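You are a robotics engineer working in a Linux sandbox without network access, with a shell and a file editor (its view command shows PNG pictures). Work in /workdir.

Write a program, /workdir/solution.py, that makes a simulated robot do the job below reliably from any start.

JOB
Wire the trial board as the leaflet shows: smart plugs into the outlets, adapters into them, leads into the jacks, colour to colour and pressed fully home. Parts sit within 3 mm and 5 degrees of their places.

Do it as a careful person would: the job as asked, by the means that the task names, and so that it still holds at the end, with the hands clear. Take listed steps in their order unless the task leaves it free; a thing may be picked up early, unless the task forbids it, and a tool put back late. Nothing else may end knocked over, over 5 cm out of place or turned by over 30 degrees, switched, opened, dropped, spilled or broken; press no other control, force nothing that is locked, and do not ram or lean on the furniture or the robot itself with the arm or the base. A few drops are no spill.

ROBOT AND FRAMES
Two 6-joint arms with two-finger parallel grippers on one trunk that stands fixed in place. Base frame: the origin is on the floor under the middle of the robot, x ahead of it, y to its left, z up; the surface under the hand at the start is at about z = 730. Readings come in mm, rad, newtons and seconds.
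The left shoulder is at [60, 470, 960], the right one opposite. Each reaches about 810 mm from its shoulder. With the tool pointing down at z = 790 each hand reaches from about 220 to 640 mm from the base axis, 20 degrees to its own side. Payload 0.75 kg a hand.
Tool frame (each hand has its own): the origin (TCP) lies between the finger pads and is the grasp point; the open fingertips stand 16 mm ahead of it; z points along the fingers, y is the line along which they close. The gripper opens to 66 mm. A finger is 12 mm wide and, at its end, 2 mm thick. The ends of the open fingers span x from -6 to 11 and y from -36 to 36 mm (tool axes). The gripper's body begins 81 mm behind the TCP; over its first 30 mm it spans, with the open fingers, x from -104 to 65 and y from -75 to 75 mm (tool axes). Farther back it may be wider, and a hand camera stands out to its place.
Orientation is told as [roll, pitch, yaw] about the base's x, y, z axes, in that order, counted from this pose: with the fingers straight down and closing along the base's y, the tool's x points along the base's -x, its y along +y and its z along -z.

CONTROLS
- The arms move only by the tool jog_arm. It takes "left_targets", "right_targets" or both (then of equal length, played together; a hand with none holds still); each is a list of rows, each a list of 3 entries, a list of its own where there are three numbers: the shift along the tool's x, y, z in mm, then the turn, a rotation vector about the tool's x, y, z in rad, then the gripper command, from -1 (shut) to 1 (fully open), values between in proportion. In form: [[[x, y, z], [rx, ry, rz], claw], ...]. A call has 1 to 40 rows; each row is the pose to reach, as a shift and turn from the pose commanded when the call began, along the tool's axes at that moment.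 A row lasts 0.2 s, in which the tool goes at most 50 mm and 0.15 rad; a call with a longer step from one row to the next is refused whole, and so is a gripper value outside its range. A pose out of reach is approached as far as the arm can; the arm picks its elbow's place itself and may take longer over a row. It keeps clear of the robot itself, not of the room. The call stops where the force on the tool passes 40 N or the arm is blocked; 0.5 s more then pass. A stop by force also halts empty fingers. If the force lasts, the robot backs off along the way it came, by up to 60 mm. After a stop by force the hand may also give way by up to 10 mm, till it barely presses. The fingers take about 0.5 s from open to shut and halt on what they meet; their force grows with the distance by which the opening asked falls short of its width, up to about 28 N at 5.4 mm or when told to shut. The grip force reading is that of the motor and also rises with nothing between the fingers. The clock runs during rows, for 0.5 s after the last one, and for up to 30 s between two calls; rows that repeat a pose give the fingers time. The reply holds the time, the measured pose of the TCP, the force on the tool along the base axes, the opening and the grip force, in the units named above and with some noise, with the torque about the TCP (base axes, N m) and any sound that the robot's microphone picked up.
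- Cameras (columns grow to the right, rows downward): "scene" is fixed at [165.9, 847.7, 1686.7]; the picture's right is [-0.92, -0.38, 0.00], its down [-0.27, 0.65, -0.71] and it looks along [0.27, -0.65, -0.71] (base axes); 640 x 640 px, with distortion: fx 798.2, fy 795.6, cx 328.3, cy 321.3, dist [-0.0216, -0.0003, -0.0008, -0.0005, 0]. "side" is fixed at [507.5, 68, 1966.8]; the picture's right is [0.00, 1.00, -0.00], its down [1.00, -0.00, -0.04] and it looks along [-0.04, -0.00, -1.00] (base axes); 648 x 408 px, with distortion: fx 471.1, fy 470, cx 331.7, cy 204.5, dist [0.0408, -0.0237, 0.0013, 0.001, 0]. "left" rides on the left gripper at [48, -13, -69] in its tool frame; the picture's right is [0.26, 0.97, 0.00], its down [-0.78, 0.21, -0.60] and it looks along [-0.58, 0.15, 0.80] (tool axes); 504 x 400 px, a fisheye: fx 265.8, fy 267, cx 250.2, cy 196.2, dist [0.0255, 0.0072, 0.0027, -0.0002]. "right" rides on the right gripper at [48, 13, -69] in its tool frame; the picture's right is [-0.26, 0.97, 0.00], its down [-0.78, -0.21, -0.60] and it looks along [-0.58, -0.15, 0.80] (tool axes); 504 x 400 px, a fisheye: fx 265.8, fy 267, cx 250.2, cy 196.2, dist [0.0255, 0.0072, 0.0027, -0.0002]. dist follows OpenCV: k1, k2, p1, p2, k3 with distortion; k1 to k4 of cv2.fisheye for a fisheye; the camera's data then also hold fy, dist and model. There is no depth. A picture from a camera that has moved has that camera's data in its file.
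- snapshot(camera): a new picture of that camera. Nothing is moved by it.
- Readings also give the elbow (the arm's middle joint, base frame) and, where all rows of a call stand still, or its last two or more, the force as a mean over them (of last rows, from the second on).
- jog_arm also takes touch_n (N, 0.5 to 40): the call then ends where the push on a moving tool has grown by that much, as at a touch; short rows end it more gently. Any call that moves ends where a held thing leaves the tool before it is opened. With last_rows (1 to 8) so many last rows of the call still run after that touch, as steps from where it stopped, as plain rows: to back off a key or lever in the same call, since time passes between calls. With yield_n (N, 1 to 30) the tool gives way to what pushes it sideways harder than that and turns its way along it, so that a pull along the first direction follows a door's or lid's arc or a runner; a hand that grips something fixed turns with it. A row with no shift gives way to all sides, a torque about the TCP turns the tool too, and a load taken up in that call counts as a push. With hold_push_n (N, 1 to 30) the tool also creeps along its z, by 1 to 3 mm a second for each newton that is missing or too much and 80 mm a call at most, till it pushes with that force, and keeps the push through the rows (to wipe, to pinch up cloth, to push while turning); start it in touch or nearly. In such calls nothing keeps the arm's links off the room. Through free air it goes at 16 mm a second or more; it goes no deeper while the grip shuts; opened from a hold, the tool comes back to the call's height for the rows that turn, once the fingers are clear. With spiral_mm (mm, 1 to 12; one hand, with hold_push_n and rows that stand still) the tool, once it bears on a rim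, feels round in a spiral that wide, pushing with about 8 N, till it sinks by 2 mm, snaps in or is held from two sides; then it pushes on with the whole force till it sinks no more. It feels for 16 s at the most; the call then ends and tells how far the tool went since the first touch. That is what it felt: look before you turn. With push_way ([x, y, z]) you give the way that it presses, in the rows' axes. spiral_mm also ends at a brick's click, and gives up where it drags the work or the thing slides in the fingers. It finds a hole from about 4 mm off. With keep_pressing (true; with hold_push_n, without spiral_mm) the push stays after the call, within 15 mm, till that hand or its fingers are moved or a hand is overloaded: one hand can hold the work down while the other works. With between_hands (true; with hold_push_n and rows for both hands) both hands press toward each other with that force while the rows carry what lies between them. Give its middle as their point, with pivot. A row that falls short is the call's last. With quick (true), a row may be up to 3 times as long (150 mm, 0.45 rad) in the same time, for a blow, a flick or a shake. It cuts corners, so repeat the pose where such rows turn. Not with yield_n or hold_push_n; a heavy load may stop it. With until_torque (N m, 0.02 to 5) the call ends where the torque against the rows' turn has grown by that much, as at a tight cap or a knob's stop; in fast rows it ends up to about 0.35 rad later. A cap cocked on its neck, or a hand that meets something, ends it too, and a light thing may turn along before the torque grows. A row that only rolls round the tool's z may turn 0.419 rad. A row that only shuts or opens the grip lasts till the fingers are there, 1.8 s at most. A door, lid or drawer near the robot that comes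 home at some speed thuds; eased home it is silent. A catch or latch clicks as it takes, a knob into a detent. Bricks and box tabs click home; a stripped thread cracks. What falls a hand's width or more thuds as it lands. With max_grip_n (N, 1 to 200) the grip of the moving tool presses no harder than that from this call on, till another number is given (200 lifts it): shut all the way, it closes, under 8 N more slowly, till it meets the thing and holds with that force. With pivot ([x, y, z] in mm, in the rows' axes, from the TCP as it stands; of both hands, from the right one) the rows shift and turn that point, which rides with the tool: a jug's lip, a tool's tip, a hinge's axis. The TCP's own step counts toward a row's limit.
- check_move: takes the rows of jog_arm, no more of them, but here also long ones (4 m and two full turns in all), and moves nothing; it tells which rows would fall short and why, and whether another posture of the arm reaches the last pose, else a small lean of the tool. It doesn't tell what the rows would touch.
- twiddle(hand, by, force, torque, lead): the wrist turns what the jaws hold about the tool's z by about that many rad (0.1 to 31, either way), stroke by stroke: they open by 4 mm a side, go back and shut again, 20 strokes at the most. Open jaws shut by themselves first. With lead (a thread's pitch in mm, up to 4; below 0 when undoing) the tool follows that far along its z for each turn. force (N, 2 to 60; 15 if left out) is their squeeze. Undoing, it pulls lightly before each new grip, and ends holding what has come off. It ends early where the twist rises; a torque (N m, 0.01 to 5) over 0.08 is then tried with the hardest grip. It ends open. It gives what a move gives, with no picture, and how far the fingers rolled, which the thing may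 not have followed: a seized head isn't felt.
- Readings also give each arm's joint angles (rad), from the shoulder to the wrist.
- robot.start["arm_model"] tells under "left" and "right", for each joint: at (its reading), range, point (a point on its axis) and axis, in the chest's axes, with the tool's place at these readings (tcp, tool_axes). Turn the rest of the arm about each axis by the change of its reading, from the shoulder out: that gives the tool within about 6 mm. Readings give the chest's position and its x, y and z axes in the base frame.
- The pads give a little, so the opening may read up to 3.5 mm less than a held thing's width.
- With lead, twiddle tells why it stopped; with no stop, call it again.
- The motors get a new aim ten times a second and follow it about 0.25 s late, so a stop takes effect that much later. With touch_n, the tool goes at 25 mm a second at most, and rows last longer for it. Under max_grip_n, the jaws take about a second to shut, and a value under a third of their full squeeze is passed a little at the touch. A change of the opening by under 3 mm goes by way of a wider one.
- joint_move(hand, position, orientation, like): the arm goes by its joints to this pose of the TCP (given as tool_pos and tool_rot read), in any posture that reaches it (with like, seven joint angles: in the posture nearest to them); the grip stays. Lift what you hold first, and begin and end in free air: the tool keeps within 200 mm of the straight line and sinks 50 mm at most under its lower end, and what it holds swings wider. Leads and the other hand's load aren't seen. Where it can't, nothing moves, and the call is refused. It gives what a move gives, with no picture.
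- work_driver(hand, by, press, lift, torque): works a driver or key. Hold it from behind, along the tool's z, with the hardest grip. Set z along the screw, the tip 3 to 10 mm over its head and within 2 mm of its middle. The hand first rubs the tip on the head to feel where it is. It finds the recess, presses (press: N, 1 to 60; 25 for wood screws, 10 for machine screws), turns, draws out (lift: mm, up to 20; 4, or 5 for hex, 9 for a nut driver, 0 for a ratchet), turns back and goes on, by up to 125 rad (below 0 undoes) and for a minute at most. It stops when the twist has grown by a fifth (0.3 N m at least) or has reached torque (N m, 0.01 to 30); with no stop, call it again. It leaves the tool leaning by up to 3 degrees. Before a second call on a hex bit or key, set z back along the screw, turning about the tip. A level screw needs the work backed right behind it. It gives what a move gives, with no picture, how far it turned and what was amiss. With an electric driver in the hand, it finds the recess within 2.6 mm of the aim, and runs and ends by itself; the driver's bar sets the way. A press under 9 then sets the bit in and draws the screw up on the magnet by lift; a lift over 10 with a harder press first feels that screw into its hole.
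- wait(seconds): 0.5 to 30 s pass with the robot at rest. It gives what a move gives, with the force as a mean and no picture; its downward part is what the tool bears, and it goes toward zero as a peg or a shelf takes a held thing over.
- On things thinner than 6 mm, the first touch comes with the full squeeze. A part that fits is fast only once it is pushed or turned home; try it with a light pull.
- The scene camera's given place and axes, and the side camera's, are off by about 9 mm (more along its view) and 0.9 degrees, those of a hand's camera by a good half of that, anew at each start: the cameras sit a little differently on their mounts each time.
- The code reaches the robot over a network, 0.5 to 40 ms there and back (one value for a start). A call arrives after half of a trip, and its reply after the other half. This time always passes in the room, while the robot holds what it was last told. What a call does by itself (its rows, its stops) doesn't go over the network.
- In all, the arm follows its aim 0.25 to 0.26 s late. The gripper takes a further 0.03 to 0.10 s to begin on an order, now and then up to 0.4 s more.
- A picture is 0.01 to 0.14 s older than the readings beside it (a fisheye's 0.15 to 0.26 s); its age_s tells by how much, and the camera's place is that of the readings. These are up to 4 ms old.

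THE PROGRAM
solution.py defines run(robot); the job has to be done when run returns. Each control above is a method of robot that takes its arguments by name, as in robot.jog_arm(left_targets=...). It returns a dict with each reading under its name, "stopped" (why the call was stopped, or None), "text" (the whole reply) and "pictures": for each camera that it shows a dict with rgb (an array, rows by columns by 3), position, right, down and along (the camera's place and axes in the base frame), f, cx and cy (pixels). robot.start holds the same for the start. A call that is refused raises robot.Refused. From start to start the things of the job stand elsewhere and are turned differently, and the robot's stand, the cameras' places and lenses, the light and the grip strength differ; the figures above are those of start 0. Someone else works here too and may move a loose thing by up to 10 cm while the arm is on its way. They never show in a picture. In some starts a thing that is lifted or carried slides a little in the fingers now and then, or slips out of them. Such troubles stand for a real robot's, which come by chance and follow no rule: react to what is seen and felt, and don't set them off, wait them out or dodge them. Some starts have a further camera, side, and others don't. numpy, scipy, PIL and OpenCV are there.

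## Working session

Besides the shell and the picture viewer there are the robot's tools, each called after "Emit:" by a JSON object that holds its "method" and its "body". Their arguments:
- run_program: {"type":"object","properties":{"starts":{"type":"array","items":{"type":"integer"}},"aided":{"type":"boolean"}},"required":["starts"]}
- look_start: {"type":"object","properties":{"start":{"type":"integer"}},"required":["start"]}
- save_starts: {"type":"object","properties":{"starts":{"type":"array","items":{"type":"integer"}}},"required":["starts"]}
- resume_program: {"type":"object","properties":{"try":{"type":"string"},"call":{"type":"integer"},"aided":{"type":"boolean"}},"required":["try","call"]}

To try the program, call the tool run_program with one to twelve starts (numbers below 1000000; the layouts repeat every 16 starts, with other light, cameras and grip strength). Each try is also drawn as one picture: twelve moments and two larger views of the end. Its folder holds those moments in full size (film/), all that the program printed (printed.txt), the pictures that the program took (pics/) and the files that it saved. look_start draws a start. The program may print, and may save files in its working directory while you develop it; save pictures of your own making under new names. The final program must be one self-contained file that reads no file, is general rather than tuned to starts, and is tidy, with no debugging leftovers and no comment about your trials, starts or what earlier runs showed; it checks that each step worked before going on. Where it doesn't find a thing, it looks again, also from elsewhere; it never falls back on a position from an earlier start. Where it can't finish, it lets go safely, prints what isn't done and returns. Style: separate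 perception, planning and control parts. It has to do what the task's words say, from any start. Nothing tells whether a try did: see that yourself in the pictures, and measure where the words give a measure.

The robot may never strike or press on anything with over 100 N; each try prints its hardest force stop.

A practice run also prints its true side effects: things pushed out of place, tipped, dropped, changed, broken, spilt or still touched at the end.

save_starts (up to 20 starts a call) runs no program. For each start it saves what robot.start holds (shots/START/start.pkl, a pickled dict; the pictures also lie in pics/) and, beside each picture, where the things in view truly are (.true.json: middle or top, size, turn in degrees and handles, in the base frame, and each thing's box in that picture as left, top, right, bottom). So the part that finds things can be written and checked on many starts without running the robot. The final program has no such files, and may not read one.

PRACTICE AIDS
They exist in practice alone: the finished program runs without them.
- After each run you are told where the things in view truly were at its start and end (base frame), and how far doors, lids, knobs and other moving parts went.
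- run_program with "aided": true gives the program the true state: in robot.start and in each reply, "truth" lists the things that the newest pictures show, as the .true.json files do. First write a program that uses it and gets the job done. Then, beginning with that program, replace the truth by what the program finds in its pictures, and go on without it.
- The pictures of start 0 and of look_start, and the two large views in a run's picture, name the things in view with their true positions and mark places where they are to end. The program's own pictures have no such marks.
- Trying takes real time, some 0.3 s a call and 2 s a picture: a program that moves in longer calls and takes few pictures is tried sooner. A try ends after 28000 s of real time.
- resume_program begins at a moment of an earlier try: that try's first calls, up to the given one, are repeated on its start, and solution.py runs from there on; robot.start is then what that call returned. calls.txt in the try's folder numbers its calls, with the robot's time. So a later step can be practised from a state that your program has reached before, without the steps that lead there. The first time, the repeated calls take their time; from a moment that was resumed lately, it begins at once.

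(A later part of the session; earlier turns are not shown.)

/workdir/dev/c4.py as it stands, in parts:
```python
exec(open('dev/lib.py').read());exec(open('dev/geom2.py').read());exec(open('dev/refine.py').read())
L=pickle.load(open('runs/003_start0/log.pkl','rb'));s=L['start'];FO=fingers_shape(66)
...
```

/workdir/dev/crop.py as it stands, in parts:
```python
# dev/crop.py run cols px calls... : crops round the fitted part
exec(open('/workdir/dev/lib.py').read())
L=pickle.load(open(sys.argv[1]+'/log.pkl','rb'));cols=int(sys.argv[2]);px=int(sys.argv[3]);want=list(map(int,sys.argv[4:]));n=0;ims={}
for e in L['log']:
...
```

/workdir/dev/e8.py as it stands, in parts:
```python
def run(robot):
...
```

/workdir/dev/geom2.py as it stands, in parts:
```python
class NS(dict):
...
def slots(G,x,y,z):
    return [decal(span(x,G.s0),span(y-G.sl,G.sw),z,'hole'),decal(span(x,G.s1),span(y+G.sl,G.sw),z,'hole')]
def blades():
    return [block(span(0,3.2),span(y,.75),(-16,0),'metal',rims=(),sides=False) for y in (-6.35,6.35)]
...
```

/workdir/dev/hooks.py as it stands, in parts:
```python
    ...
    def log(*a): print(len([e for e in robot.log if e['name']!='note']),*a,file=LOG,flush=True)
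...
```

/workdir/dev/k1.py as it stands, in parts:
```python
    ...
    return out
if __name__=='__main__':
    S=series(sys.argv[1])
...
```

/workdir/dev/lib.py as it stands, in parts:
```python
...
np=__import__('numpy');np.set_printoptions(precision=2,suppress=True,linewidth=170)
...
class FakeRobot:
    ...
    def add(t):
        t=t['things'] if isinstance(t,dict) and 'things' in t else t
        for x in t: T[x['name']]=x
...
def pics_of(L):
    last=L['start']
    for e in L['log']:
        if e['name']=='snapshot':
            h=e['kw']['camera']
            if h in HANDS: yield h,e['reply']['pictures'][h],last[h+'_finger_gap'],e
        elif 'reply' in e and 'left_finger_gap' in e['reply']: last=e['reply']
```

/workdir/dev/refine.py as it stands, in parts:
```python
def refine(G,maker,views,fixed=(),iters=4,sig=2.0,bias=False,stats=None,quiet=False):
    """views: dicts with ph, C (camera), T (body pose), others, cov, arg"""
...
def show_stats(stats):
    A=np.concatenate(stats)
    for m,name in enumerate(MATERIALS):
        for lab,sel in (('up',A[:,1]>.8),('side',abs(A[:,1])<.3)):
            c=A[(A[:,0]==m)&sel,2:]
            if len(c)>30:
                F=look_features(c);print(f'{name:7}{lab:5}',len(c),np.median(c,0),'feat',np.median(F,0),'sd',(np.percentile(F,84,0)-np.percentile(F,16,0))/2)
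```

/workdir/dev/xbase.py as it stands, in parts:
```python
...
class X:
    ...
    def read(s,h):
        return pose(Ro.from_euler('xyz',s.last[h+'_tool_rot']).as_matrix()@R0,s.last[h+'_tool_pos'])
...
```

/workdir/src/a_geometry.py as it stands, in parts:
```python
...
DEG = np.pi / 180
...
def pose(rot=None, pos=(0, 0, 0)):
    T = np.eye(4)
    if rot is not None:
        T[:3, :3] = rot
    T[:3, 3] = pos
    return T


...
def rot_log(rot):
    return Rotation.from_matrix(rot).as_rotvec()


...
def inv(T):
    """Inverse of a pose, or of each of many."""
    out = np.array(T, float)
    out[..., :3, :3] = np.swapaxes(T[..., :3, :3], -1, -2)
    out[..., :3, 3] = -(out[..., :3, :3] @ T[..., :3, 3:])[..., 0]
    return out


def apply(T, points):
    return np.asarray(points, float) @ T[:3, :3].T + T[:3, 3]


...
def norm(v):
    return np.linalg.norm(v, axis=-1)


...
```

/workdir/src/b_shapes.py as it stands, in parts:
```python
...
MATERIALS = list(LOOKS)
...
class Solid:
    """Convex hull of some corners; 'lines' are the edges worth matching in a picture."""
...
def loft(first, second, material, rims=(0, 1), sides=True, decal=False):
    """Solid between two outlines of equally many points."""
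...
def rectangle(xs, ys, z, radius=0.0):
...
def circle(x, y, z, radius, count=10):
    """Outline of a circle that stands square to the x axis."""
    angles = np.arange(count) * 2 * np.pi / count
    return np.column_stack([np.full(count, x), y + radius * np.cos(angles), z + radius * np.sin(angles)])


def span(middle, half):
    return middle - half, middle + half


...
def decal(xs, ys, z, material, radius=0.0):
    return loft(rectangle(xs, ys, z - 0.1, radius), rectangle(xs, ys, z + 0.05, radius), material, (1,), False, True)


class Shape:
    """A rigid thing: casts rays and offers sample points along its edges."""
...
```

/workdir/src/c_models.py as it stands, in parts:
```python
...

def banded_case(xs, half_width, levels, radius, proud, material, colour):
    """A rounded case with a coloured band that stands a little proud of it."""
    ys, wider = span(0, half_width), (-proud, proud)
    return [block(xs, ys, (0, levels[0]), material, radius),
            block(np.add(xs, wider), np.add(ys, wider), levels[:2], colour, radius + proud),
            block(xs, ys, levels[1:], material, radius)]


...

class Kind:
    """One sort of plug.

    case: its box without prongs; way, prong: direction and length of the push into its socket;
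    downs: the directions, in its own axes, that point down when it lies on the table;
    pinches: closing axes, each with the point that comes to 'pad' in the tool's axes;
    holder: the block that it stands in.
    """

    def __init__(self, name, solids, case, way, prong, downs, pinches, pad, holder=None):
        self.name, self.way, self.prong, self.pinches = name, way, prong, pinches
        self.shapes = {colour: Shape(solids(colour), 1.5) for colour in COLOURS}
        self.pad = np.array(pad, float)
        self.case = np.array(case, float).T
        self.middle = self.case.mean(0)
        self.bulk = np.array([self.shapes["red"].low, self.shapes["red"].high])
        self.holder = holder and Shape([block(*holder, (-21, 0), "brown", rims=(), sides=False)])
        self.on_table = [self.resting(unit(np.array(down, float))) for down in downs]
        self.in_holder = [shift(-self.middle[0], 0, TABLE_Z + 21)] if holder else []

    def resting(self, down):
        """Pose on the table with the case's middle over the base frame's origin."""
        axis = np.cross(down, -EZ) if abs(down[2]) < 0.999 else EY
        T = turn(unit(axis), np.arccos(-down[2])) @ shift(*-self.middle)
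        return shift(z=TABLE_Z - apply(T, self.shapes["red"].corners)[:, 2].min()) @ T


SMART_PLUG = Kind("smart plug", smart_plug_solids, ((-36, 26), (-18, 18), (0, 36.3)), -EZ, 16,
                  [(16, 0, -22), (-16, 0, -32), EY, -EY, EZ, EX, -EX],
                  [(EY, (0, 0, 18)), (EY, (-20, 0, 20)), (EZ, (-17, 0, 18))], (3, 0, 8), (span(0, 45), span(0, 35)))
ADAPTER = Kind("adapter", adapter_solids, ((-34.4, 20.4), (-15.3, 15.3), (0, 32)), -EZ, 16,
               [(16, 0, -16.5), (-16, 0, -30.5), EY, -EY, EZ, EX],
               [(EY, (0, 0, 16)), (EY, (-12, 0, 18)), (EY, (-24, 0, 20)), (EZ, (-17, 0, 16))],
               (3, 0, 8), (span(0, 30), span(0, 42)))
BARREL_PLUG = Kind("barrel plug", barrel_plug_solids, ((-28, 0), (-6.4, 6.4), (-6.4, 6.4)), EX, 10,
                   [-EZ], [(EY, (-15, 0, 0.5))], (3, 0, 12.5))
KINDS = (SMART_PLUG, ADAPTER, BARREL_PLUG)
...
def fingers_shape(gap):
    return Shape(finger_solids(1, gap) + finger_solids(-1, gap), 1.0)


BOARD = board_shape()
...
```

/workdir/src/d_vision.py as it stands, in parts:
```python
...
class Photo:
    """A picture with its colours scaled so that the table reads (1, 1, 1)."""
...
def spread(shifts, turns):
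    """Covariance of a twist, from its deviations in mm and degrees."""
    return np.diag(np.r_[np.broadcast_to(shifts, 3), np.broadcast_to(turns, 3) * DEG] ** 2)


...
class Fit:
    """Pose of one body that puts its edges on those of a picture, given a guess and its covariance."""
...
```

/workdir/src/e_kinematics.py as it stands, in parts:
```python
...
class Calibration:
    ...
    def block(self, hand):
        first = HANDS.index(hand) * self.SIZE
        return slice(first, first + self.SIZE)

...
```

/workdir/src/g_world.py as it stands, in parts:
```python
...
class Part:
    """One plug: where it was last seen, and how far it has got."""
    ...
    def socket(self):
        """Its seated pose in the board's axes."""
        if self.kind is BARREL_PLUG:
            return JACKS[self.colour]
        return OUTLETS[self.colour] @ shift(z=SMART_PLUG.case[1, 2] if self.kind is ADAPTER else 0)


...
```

View /workdir/v/a.png

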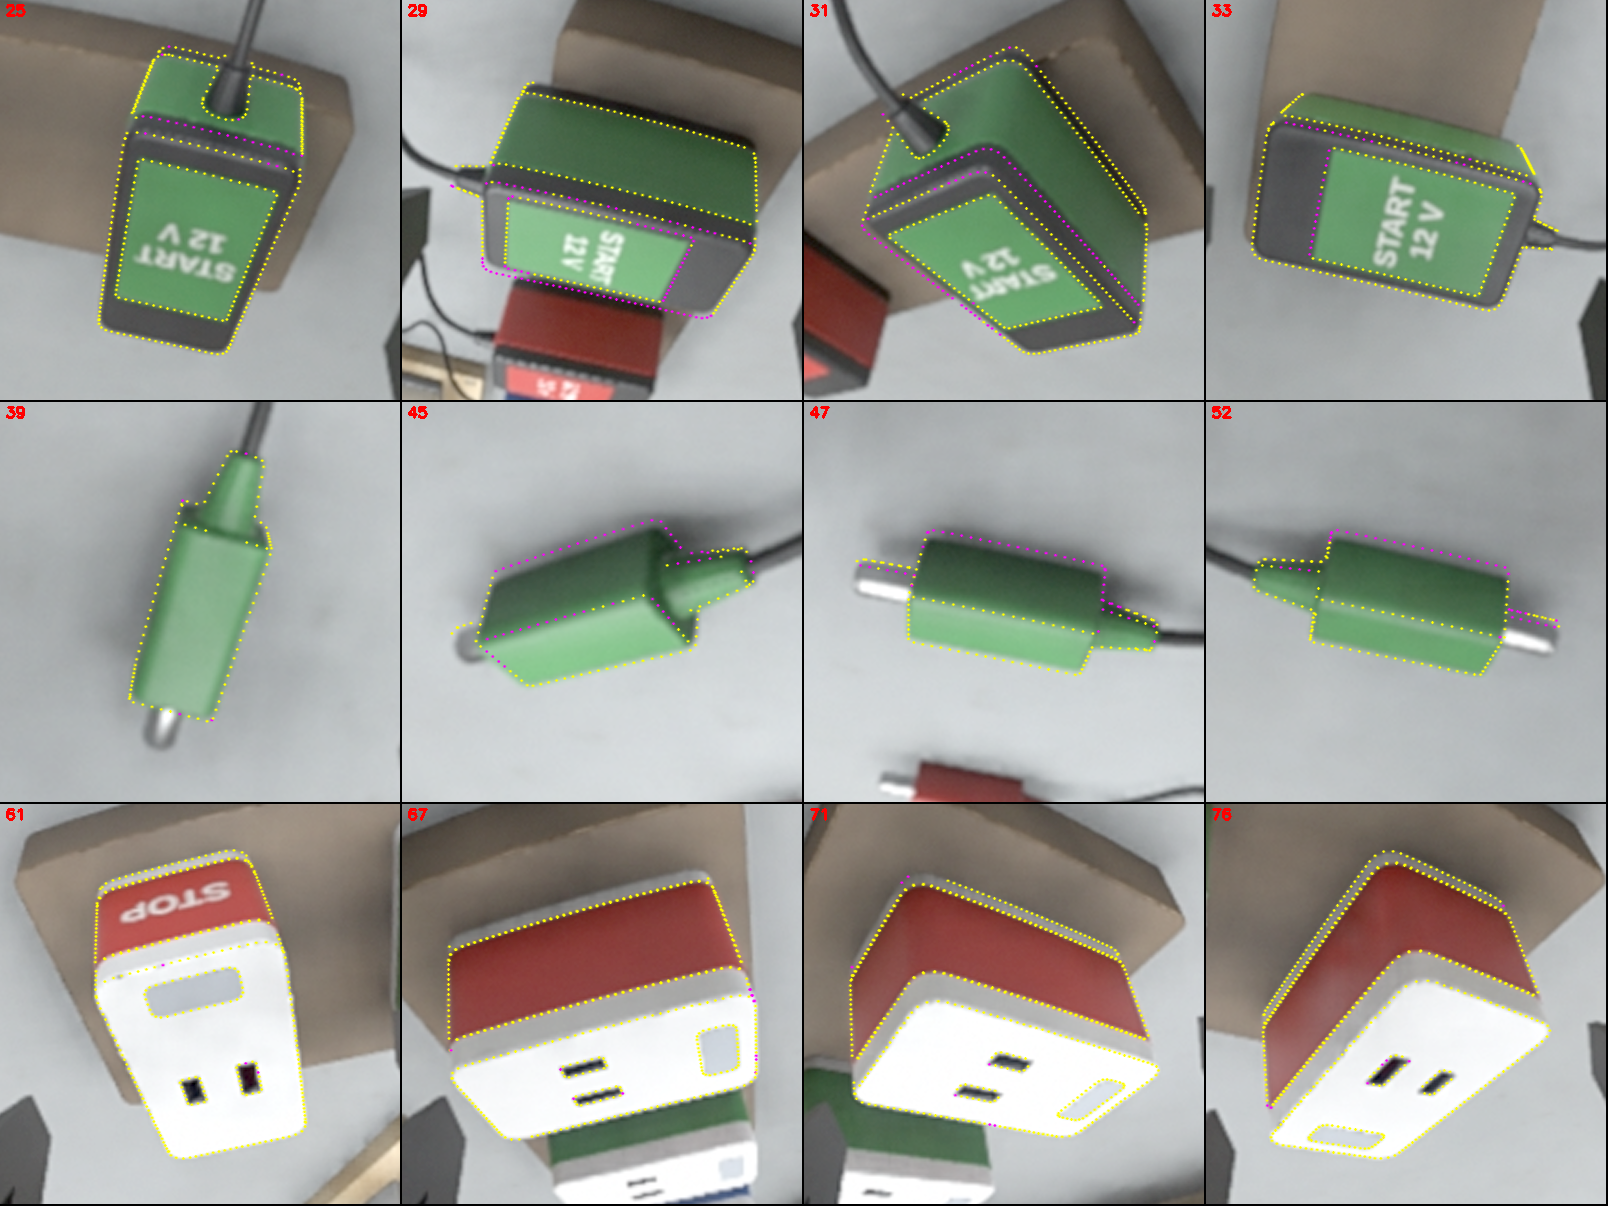

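```bash
cd /workdir && cat > dev/c5.py <<'E'
exec(open('dev/lib.py').read());exec(open('dev/geom2.py').read());exec(open('dev/refine.py').read())
def named(n):
    if n=='board':return BOARD
    if isinstance(n,tuple): return KINDS[n[0]].holder if n[1]=='holder' else KINDS[n[0]].shapes[n[1]]
    m=[MATERIALS[i] for i in n]
    return BOARD if m[0]=='wood' else None if m[0]=='brown' else SMART_PLUG.shapes[m[1]] if m[0]=='white' else ADAPTER.shapes[m[1]] if m[0]=='black' else BARREL_PLUG.shapes[m[0]]
def views(runs,kind,qmin=.7,far=150):
    V=[]
    for r in runs:
        L=pickle.load(open(r+'/log.pkl','rb'));last=L['start'];n=0;seen=set()
        for e in L['log']:
            if e['name']!='note':
                n+=1
                if e['name']=='snapshot': h=e['kw']['camera'];pic=e['reply']['pictures'][h]
                else: last=e['reply']
            elif e.get('fit','').endswith(kind.name) and e['q']>qmin and norm(e['view'][:3,3])<far and n not in seen:
                seen.add(n);C=e['camera'];T=C@e['view'];tool=C@inv(e['mount']);F=(fingers_shape(int(round(min(66,last[h+'_finger_gap'])))),tool);ph=Photo(pic,e['glare'])
                O=[F]+[(named(a),b) for a,b in e['others'] if named(a) is not None]
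                if not isinstance(e['others'][0][0],(tuple,str)) and kind.holder and not e['held'] and abs(T[2,2]-1)<.01 and T[2,3]<765:O.append((kind.holder,T))
                V.append(dict(ph=ph,C=C,T=T,T0=T,cov=spread(2,1.5),others=O,pic=pic,arg=(e['fit'].split()[0],),held=e['held'],n=n,run=r))
    return V
def capped(xs,w,z0,z1,r,b,m):
    "block with a bevelled top"
    a,c,d=rectangle(xs,span(0,w),z0,r),rectangle(xs,span(0,w),z1-b,r),rectangle((xs[0]+b,xs[1]-b),span(0,w-b),z1,r-b)
    ring=lambda o:list(zip(o,np.roll(o,1,0)))
    return Solid(np.r_[a,c,d],m,list(zip(a,c))+ring(a)+ring(c)+ring(d))
def mk_s(G,c):
    xs=(G.x0,G.x1);ys=span(0,G.w)
    return Shape([block(xs,ys,(G.zb,G.z0),'white',G.r),block((G.x0-G.pr,G.x1+G.pr),span(0,G.w+G.pr),(G.z0,G.z1),c,G.r+G.pr),capped(xs,G.w,G.z1,G.h,G.r,G.b,'white'),decal((G.bx0,G.bx1),span(0,G.bw),G.h,'button',2)]+slots(G,0,0,G.h)+blades(),1.5)
def mk_a(G,c):
    xs=(G.x0,G.x1);ys=span(0,G.w)
    return Shape([block(xs,ys,(G.zb,G.z0),'black',G.r),block((G.x0-G.pr,G.x1+G.pr),span(0,G.w+G.pr),(G.z0,G.z1),c,G.r+G.pr),capped(xs,G.w,G.z1,G.h,G.r,G.b,'black'),decal((G.lx0,G.lx1),span(0,G.lw),G.h,c),
      loft(circle(G.x0-G.pr,0,G.cz,G.cr0),circle(G.x0-G.cl,0,G.cz,G.cr1),'black',(0,))]+blades(),1.5)
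def mk_b(G,c):
    sec=lambda x:rectangle(span(0,G.w),span(0,G.w),x,G.r)[:,[2,0,1]]
    return Shape([loft(sec(-G.l),sec(0),c),loft(circle(-G.l,0,0,G.cr0),circle(-G.l-G.cl,0,0,G.cr1),c,(1,)),loft(circle(0,0,0,G.tr),circle(G.tl,0,0,G.tr),'metal',(1,),True),loft(circle(-G.l-G.cl,0,0,G.lr),circle(-G.l-G.cl-4,0,0,G.lr),'black',())],1.2)
if __name__=='__main__':
    R=['runs/012_start12','runs/012_start9','runs/011_start0','runs/011_start5'];w=sys.argv[1];st=[]
    if w=='s':
        V=views(R,SMART_PLUG);G=NS(x0=-35.7,x1=25.6,w=17.75,h=36.3,z0=4.2,z1=29.4,r=3.9,b=.8,sl=6.35,sw=2.2,s0=4.5,s1=5.3,bx0=-31.7,bx1=-23.5,bw=9,pr=.2,zb=0);refine(G,mk_s,V,('h','w'),5,stats=st)
    if w=='a':
        V=views(R,ADAPTER);G=NS(x0=-34,x1=20,w=14.9,h=32,z0=4.6,z1=25,r=3.5,b=.8,lx0=-28.8,lx1=7.7,lw=12,cz=18,cl=11,cr0=4.1,cr1=2.2,pr=.4,zb=0);refine(G,mk_a,V,('x1','h','w'),6,stats=st)
    if w=='b':
        V=views(R,BARREL_PLUG);G=NS(l=28,w=6.5,r=1.5,cl=10,cr0=4,cr1=2.5,tl=10,tr=2.75,lr=1.5);refine(G,mk_b,V,('w',),6,stats=st)
    show_stats(st);D=np.array([np.r_[inv(v['C'])[:3,:3].T@(v['fit'].view[:3,3])*0+(v['T'][:3,3]-v['T0'][:3,3]),v['T'][2,3]] for v in V if not v['held']]);print(np.median(D,0))
E
(python3 dev/c5.py s > /tmp/s.txt &  python3 dev/c5.py a > /tmp/a.txt; wait; python3 dev/c5.py b > /tmp/b.txt); cat /tmp/s.txt /tmp/a.txt /tmp/b.txt
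```

```text
0 n 46 rms 0.295 q 0.93 step 0.66 
1 n 46 rms 0.243 q 0.947 step 0.21 
2 n 46 rms 0.192 q 0.947 step 0.13 
3 n 46 rms 0.191 q 0.934 step 0.06 
4 n 46 rms 0.193 q 0.932 step 0.04 
NS(x0=-35.62,x1=25.68,w=17.75,h=36.30,z0=4.54,z1=29.39,r=4.63,b=0.20,sl=6.28,sw=2.24,s0=4.52,s1=5.31,bx0=-31.78,bx1=-23.63,bw=8.95,pr=0.03,zb=0.82)
table  up    4516 [1.04 1.04 1.04] feat [ 0.03  0.   -0.  ] sd [0.18 0.   0.01]
white  up    8899 [1.21 1.22 1.24] feat [ 0.2  0.  -0. ] sd [0.29 0.   0.01]
white  side  8374 [0.84 0.83 0.84] feat [-0.17  0.01 -0.  ] sd [0.34 0.01 0.02]
grey   side  210 [0.3  0.31 0.34] feat [-1.05 -0.    0.02] sd [0.24 0.01 0.02]
hole   up    1638 [0.2  0.19 0.19] feat [-1.46  0.   -0.01] sd [0.51 0.01 0.02]
wood   up    107 [0.86 0.81 0.67] feat [-0.21  0.04 -0.07] sd [0.43 0.02 0.02]
brown  up    2260 [0.48 0.41 0.35] feat [-0.82  0.05 -0.07] sd [0.29 0.01 0.01]
red    side  3821 [0.57 0.19 0.16] feat [-1.07  0.37 -0.21] sd [0.3  0.08 0.05]
green  side  299 [0.24 0.34 0.24] feat [-1.17 -0.1  -0.05] sd [0.67 0.06 0.04]
blue   side  3584 [0.29 0.42 0.71] feat [-0.7  -0.07  0.21] sd [0.21 0.03 0.06]
button up    1300 [0.92 0.94 0.98] feat [-0.06 -0.01  0.02] sd [0.5 0.  0. ]
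[ -0.03  -0.08   0.6  751.51]
0 n 42 rms 0.41 q 0.952 step 0.78 
1 n 42 rms 0.326 q 0.968 step 0.37 
2 n 42 rms 0.271 q 0.971 step 0.1 
3 n 42 rms 0.268 q 0.972 step 0.08 
4 n 42 rms 0.266 q 0.972 step 0.08 
5 n 42 rms 0.266 q 0.973 step 0.07 
NS(x0=-33.93,x1=20.00,w=14.90,h=32.00,z0=5.37,z1=25.92,r=3.49,b=1.39,lx0=-28.27,lx1=7.10,lw=11.68,cz=19.36,cl=10.93,cr0=3.92,cr1=1.91,pr=0.19,zb=1.38)
table  up    3174 [0.94 0.94 0.93] feat [-0.06 -0.    0.  ] sd [0.21 0.01 0.02]
white  up    544 [0.9  0.9  0.91] feat [-0.1   0.    0.01] sd [0.2  0.   0.01]
grey   up    126 [0.94 0.96 1.01] feat [-0.03 -0.01  0.02] sd [0.1 0.  0. ]
grey   side  184 [0.38 0.38 0.4 ] feat [-0.88 -0.    0.01] sd [0.24 0.01 0.02]
black  up    3905 [0.27 0.28 0.27] feat [-1.19 -0.   -0.  ] sd [0.35 0.02 0.02]
black  side  2953 [0.17 0.18 0.18] feat [-1.53 -0.    0.  ] sd [0.35 0.02 0.03]
brown  up    853 [0.45 0.41 0.35] feat [-0.84  0.04 -0.06] sd [0.33 0.02 0.02]
brown  side  198 [0.31 0.27 0.25] feat [-1.17  0.04 -0.05] sd [0.26 0.02 0.02]
green  up    1161 [0.42 0.78 0.45] feat [-0.55 -0.21 -0.08] sd [0.22 0.05 0.02]
green  side  1121 [0.25 0.44 0.27] feat [-1.03 -0.17 -0.07] sd [0.33 0.05 0.03]
blue   up    2199 [0.23 0.33 0.53] feat [-0.92 -0.07  0.21] sd [0.26 0.03 0.05]
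blue   side  1925 [0.25 0.34 0.55] feat [-0.9  -0.07  0.21] sd [0.25 0.03 0.06]
button up    39 [0.52 0.55 0.58] feat [-0.56 -0.01  0.02] sd [0.27 0.01 0.02]
[ -0.92   0.05   1.73 751.53]
0 n 16 rms 0.337 q 0.92 step 0.36 
1 n 16 rms 0.317 q 0.928 step 0.24 
2 n 16 rms 0.272 q 0.932 step 0.07 
3 n 16 rms 0.271 q 0.931 step 0.05 
4 n 16 rms 0.269 q 0.932 step 0.02 
5 n 16 rms 0.269 q 0.932 step 0.02 
NS(l=27.28,w=6.50,r=1.93,cl=10.46,cr0=4.31,cr1=2.42,tl=9.64,tr=2.87,lr=1.45)
table  up    2256 [0.74 0.76 0.77] feat [-0.26 -0.01  0.  ] sd [0.4  0.01 0.01]
black  up    46 [0.39 0.42 0.4 ] feat [-0.84 -0.01  0.01] sd [0.24 0.02 0.02]
black  side  35 [0.23 0.25 0.24] feat [-1.31 -0.01  0.  ] sd [0.19 0.04 0.02]
metal  up    39 [0.92 0.93 0.89] feat [-0.09 -0.01  0.  ] sd [0.47 0.01 0.01]
metal  side  91 [0.58 0.6  0.63] feat [-0.47 -0.01  0.02] sd [0.19 0.01 0.01]
green  up    539 [0.54 1.01 0.6 ] feat [-0.31 -0.2  -0.08] sd [0.12 0.03 0.01]
green  side  1370 [0.22 0.37 0.24] feat [-1.19 -0.16 -0.06] sd [0.44 0.05 0.03]
[  0.46  -0.     0.64 733.8 ]
```

```bash
cd /workdir && python3 - <<'E'
p='src/c_models.py';s=open(p).read()
a=s.index("def banded_case");b=s.index("class Kind")
s=s[:a]+'''def banded_case(xs, half_width, levels, radius, proud, bevel, material, colour):
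    """A rounded case with a bevelled top and a coloured band that stands a little proud of it."""
    ys, wider = span(0, half_width), np.array([-1, 1])
    cap = [rectangle(xs, ys, levels[2], radius), rectangle(xs, ys, levels[3] - bevel, radius),
           rectangle(xs - bevel * wider, ys - bevel * wider, levels[3], radius - bevel)]
    lines = list(zip(cap[0], cap[1])) + [line for rim in cap for line in zip(rim, np.roll(rim, 1, 0))]
    return [block(xs, ys, levels[:2], material, radius),
            block(xs + proud * wider, ys + proud * wider, levels[1:3], colour, radius + proud),
            Solid(np.concatenate(cap), material, lines)]


def smart_plug_solids(colour):
    return (banded_case((-36, 26), 17.95, (0.1, 3.9, 29, 36), 4.7, 0.05, 0.2, "white", colour) + slots(0, 0, 36)
            + [decal((-32.2, -23.9), span(0, 9.05), 36, "button", 2)] + blades())


def adapter_solids(colour):
    return (banded_case((-34.3, 19.9), 15.05, (1, 5.2, 25.9, 32), 3.5, 0.2, 1.4, "black", colour)
            + [decal((-28.65, 6.95), span(0, 11.8), 32, colour),
               loft(circle(-34.5, 0, 19.3, 3.95), circle(-45.3, 0, 19.3, 1.9), "black", (0,))] + blades())


def barrel_plug_solids(colour):
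    sections = [rectangle(span(0, 6.5), span(0, 6.5), x, 1.9)[:, [2, 0, 1]] for x in (-27.3, 0)]
    return [loft(*sections, colour), loft(circle(-27.3, 0, 0, 4.3), circle(-37.8, 0, 0, 2.4), colour, (1,)),
            loft(circle(0, 0, 0, 2.85), circle(9.7, 0, 0, 2.85), "metal", (1,)),
            loft(circle(-37.8, 0, 0, 1.45), circle(-42, 0, 0, 1.45), "black", ())]


'''+s[b:]
s=s.replace('((-36, 26), (-18, 18), (0, 36.3))','((-36, 26), (-18, 18), (0, 36))').replace('((-34.4, 20.4), (-15.3, 15.3), (0, 32))','((-34.5, 20.1), (-15.3, 15.3), (0, 32))').replace('((-28, 0), (-6.4, 6.4), (-6.4, 6.4))','((-27.3, 0), (-6.5, 6.5), (-6.5, 6.5))')
open(p,'w').write(s)
E
cat > dev/c6.py <<'E'
# recompute socket lies from logs: dev/c6.py run...
__name__='x';exec(open('dev/c5.py').read())
for r in sys.argv[1:]:
    L=pickle.load(open(r+'/log.pkl','rb'));n=0;B={}
    for e in L['log']:
        if e['name']!='note':n+=1
        elif e.get('fit')=='board':B[n]=e['view']
    for k in KINDS:
        for v in views([r],k,.5):
            if v['n'] not in B:continue
            p=Part(k,v['arg'][0]);f=Fit(v['ph'],v['C'],[(p.shape,v['T'])]+v['others'],0,spread(3,3),reaches=(6,4,3))
            g=Fit(v['ph'],v['C'],[(BOARD,v['C']@B[v['n']]),(p.shape,f.pose)]+[o for o in v['others'] if o[0] is not BOARD],0,spread(3,1))
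            lie=inv(g.pose@p.socket())@f.pose
            if norm(lie[:3,3])<30: print(v['n'],p.name[:9],v['held'],f'q{f.quality:.2f} {g.quality:.2f}',apply(lie,k.prong*k.way),rot_log(lie[:3,:3])/DEG,'sd',np.sqrt(np.diag(f.covariance))[:3])
E
python3 dev/c6.py runs/011_start5
```

```text
32 blue smar True q0.85 0.98 [-3.58 -2.28 10.97] [-0.31  0.85 -0.27] sd [0.07 0.15 0.13]
37 blue smar True q0.85 0.96 [0.83 1.73 6.55] [0.42 0.33 0.15] sd [0.07 0.14 0.12]
39 blue smar True q0.87 0.96 [-0.25  0.02  4.57] [0.   0.68 0.08] sd [0.07 0.14 0.12]
41 blue smar True q0.85 0.96 [ 0.27  0.05 -2.8 ] [0.12 0.54 0.12] sd [0.07 0.14 0.12]
43 blue smar True q0.85 0.95 [ 0.32  0.12 -8.78] [0.35 1.34 0.21] sd [0.07 0.13 0.12]
45 blue smar True q0.86 0.95 [ 0.29 -0.   -9.62] [0.15 1.35 0.05] sd [0.07 0.14 0.12]
47 blue smar True q0.84 0.95 [  0.24   0.14 -10.69] [0.28 1.51 0.19] sd [0.07 0.13 0.12]
49 blue smar True q0.86 0.96 [ -0.39   0.14 -13.07] [ 0.59  1.24 -0.08] sd [0.07 0.13 0.12]
51 blue smar True q0.87 0.96 [ -0.39   0.03 -14.55] [ 0.75  0.49 -0.28] sd [0.07 0.14 0.12]
53 blue smar True q0.86 0.95 [ -0.39  -0.01 -14.55] [ 0.71  0.43 -0.29] sd [0.07 0.14 0.12]
55 blue smar True q0.86 0.96 [ -0.38   0.16 -14.6 ] [ 0.87  0.49 -0.1 ] sd [0.07 0.13 0.12]
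59 blue smar False q0.98 0.97 [ -0.43   0.16 -14.62] [ 0.72  0.51 -0.12] sd [0.12 0.18 0.15]
92 blue adap True q0.98 0.95 [-0.5   0.16  4.43] [ 0.05 -0.58 -0.09] sd [0.1  0.12 0.07]
94 blue adap True q0.98 0.95 [-1.85  0.46 -1.69] [-0.32 -0.29  0.23] sd [0.11 0.13 0.07]
96 blue adap True q0.98 0.95 [-1.92  0.56 -6.3 ] [-0.74  0.85  0.31] sd [0.1  0.13 0.07]
98 blue adap True q0.99 0.96 [-2.19  0.47 -8.54] [-0.88  1.86  0.73] sd [0.1  0.13 0.07]
100 blue adap True q0.99 0.95 [ -2.75   0.22 -10.96] [-0.75  2.13  0.58] sd [0.1  0.13 0.07]
102 blue adap True q0.99 0.95 [ -2.99   0.06 -12.17] [-0.44  1.73  0.49] sd [0.1  0.12 0.07]
104 blue adap True q0.99 0.95 [ -2.97   0.03 -12.85] [-0.15  0.1   0.4 ] sd [0.09 0.13 0.07]
106 blue adap True q0.99 0.95 [ -2.92  -0.04 -12.82] [-0.07  0.07  0.41] sd [0.1  0.12 0.07]
108 blue adap True q0.99 0.95 [ -2.94   0.12 -12.85] [-0.03  0.17  0.53] sd [0.1  0.12 0.07]
112 blue adap False q0.99 0.96 [ -3.36   0.42 -11.94] [0.09 0.19 0.63] sd [0.16 0.17 0.14]
```

```bash
cd /workdir && python3 -c "
import json,glob
for f in glob.glob('shots/0/pics/*.true.json'):
    d=json.load(open(f));print(f,list(d),[t['name'] for t in d['things']])
d=json.load(open('shots/0/pics/000_side.true.json'))
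for t in d['things'][8:]:print(t)
"; ls start0 start0/pics; BARE=1 python3 dev/crop.py runs/011_start5 3 520 59 112 108
```

```text
shots/0/pics/000_side.true.json ['time_s', 'things'] ['green smart plug', 'red smart plug', 'blue smart plug', 'green adapter', 'red adapter', 'blue adapter', 'green barrel plug', 'red barrel plug', 'blue barrel plug', 'blue adapter lead']
shots/0/pics/000_scene.true.json ['time_s', 'things'] ['green smart plug', 'red smart plug', 'blue smart plug', 'green adapter', 'red adapter', 'blue adapter', 'green barrel plug', 'red barrel plug', 'blue barrel plug', 'blue adapter lead']
shots/0/pics/000_right.true.json ['time_s', 'things'] ['green smart plug', 'red smart plug', 'blue smart plug', 'green adapter', 'red adapter', 'blue adapter', 'green barrel plug', 'red barrel plug', 'blue barrel plug', 'blue adapter lead']
shots/0/pics/000_left.true.json ['time_s', 'things'] ['green smart plug', 'red smart plug', 'blue smart plug', 'green adapter', 'red adapter', 'blue adapter', 'green barrel plug', 'red barrel plug', 'blue barrel plug', 'blue adapter lead']
{'name': 'blue barrel plug', 'centre': [343.0, 216.0, 736.0], 'size': [13.0, 13.0, 48.0], 'yaw': -102.0, 'tilt': 90, 'foot_top_z': [730.0, 743.0], 'box': [389, 148, 397, 166]}
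{'name': 'blue adapter lead', 'centre': [474.0, 187.0, 735.0], 'corners': [[366.0, 211.0, 736.0], [588.0, 162.0, 771.0], [588.0, 162.0, 771.0], [366.0, 211.0, 736.0]], 'top_z': 771.0, 'box': [368, 166, 397, 252]}
start0:
pics

start0/pics:
000_left.json
000_left.png
000_right.json
000_right.png
000_scene.json
000_scene.png
000_side.json
000_side.png
```

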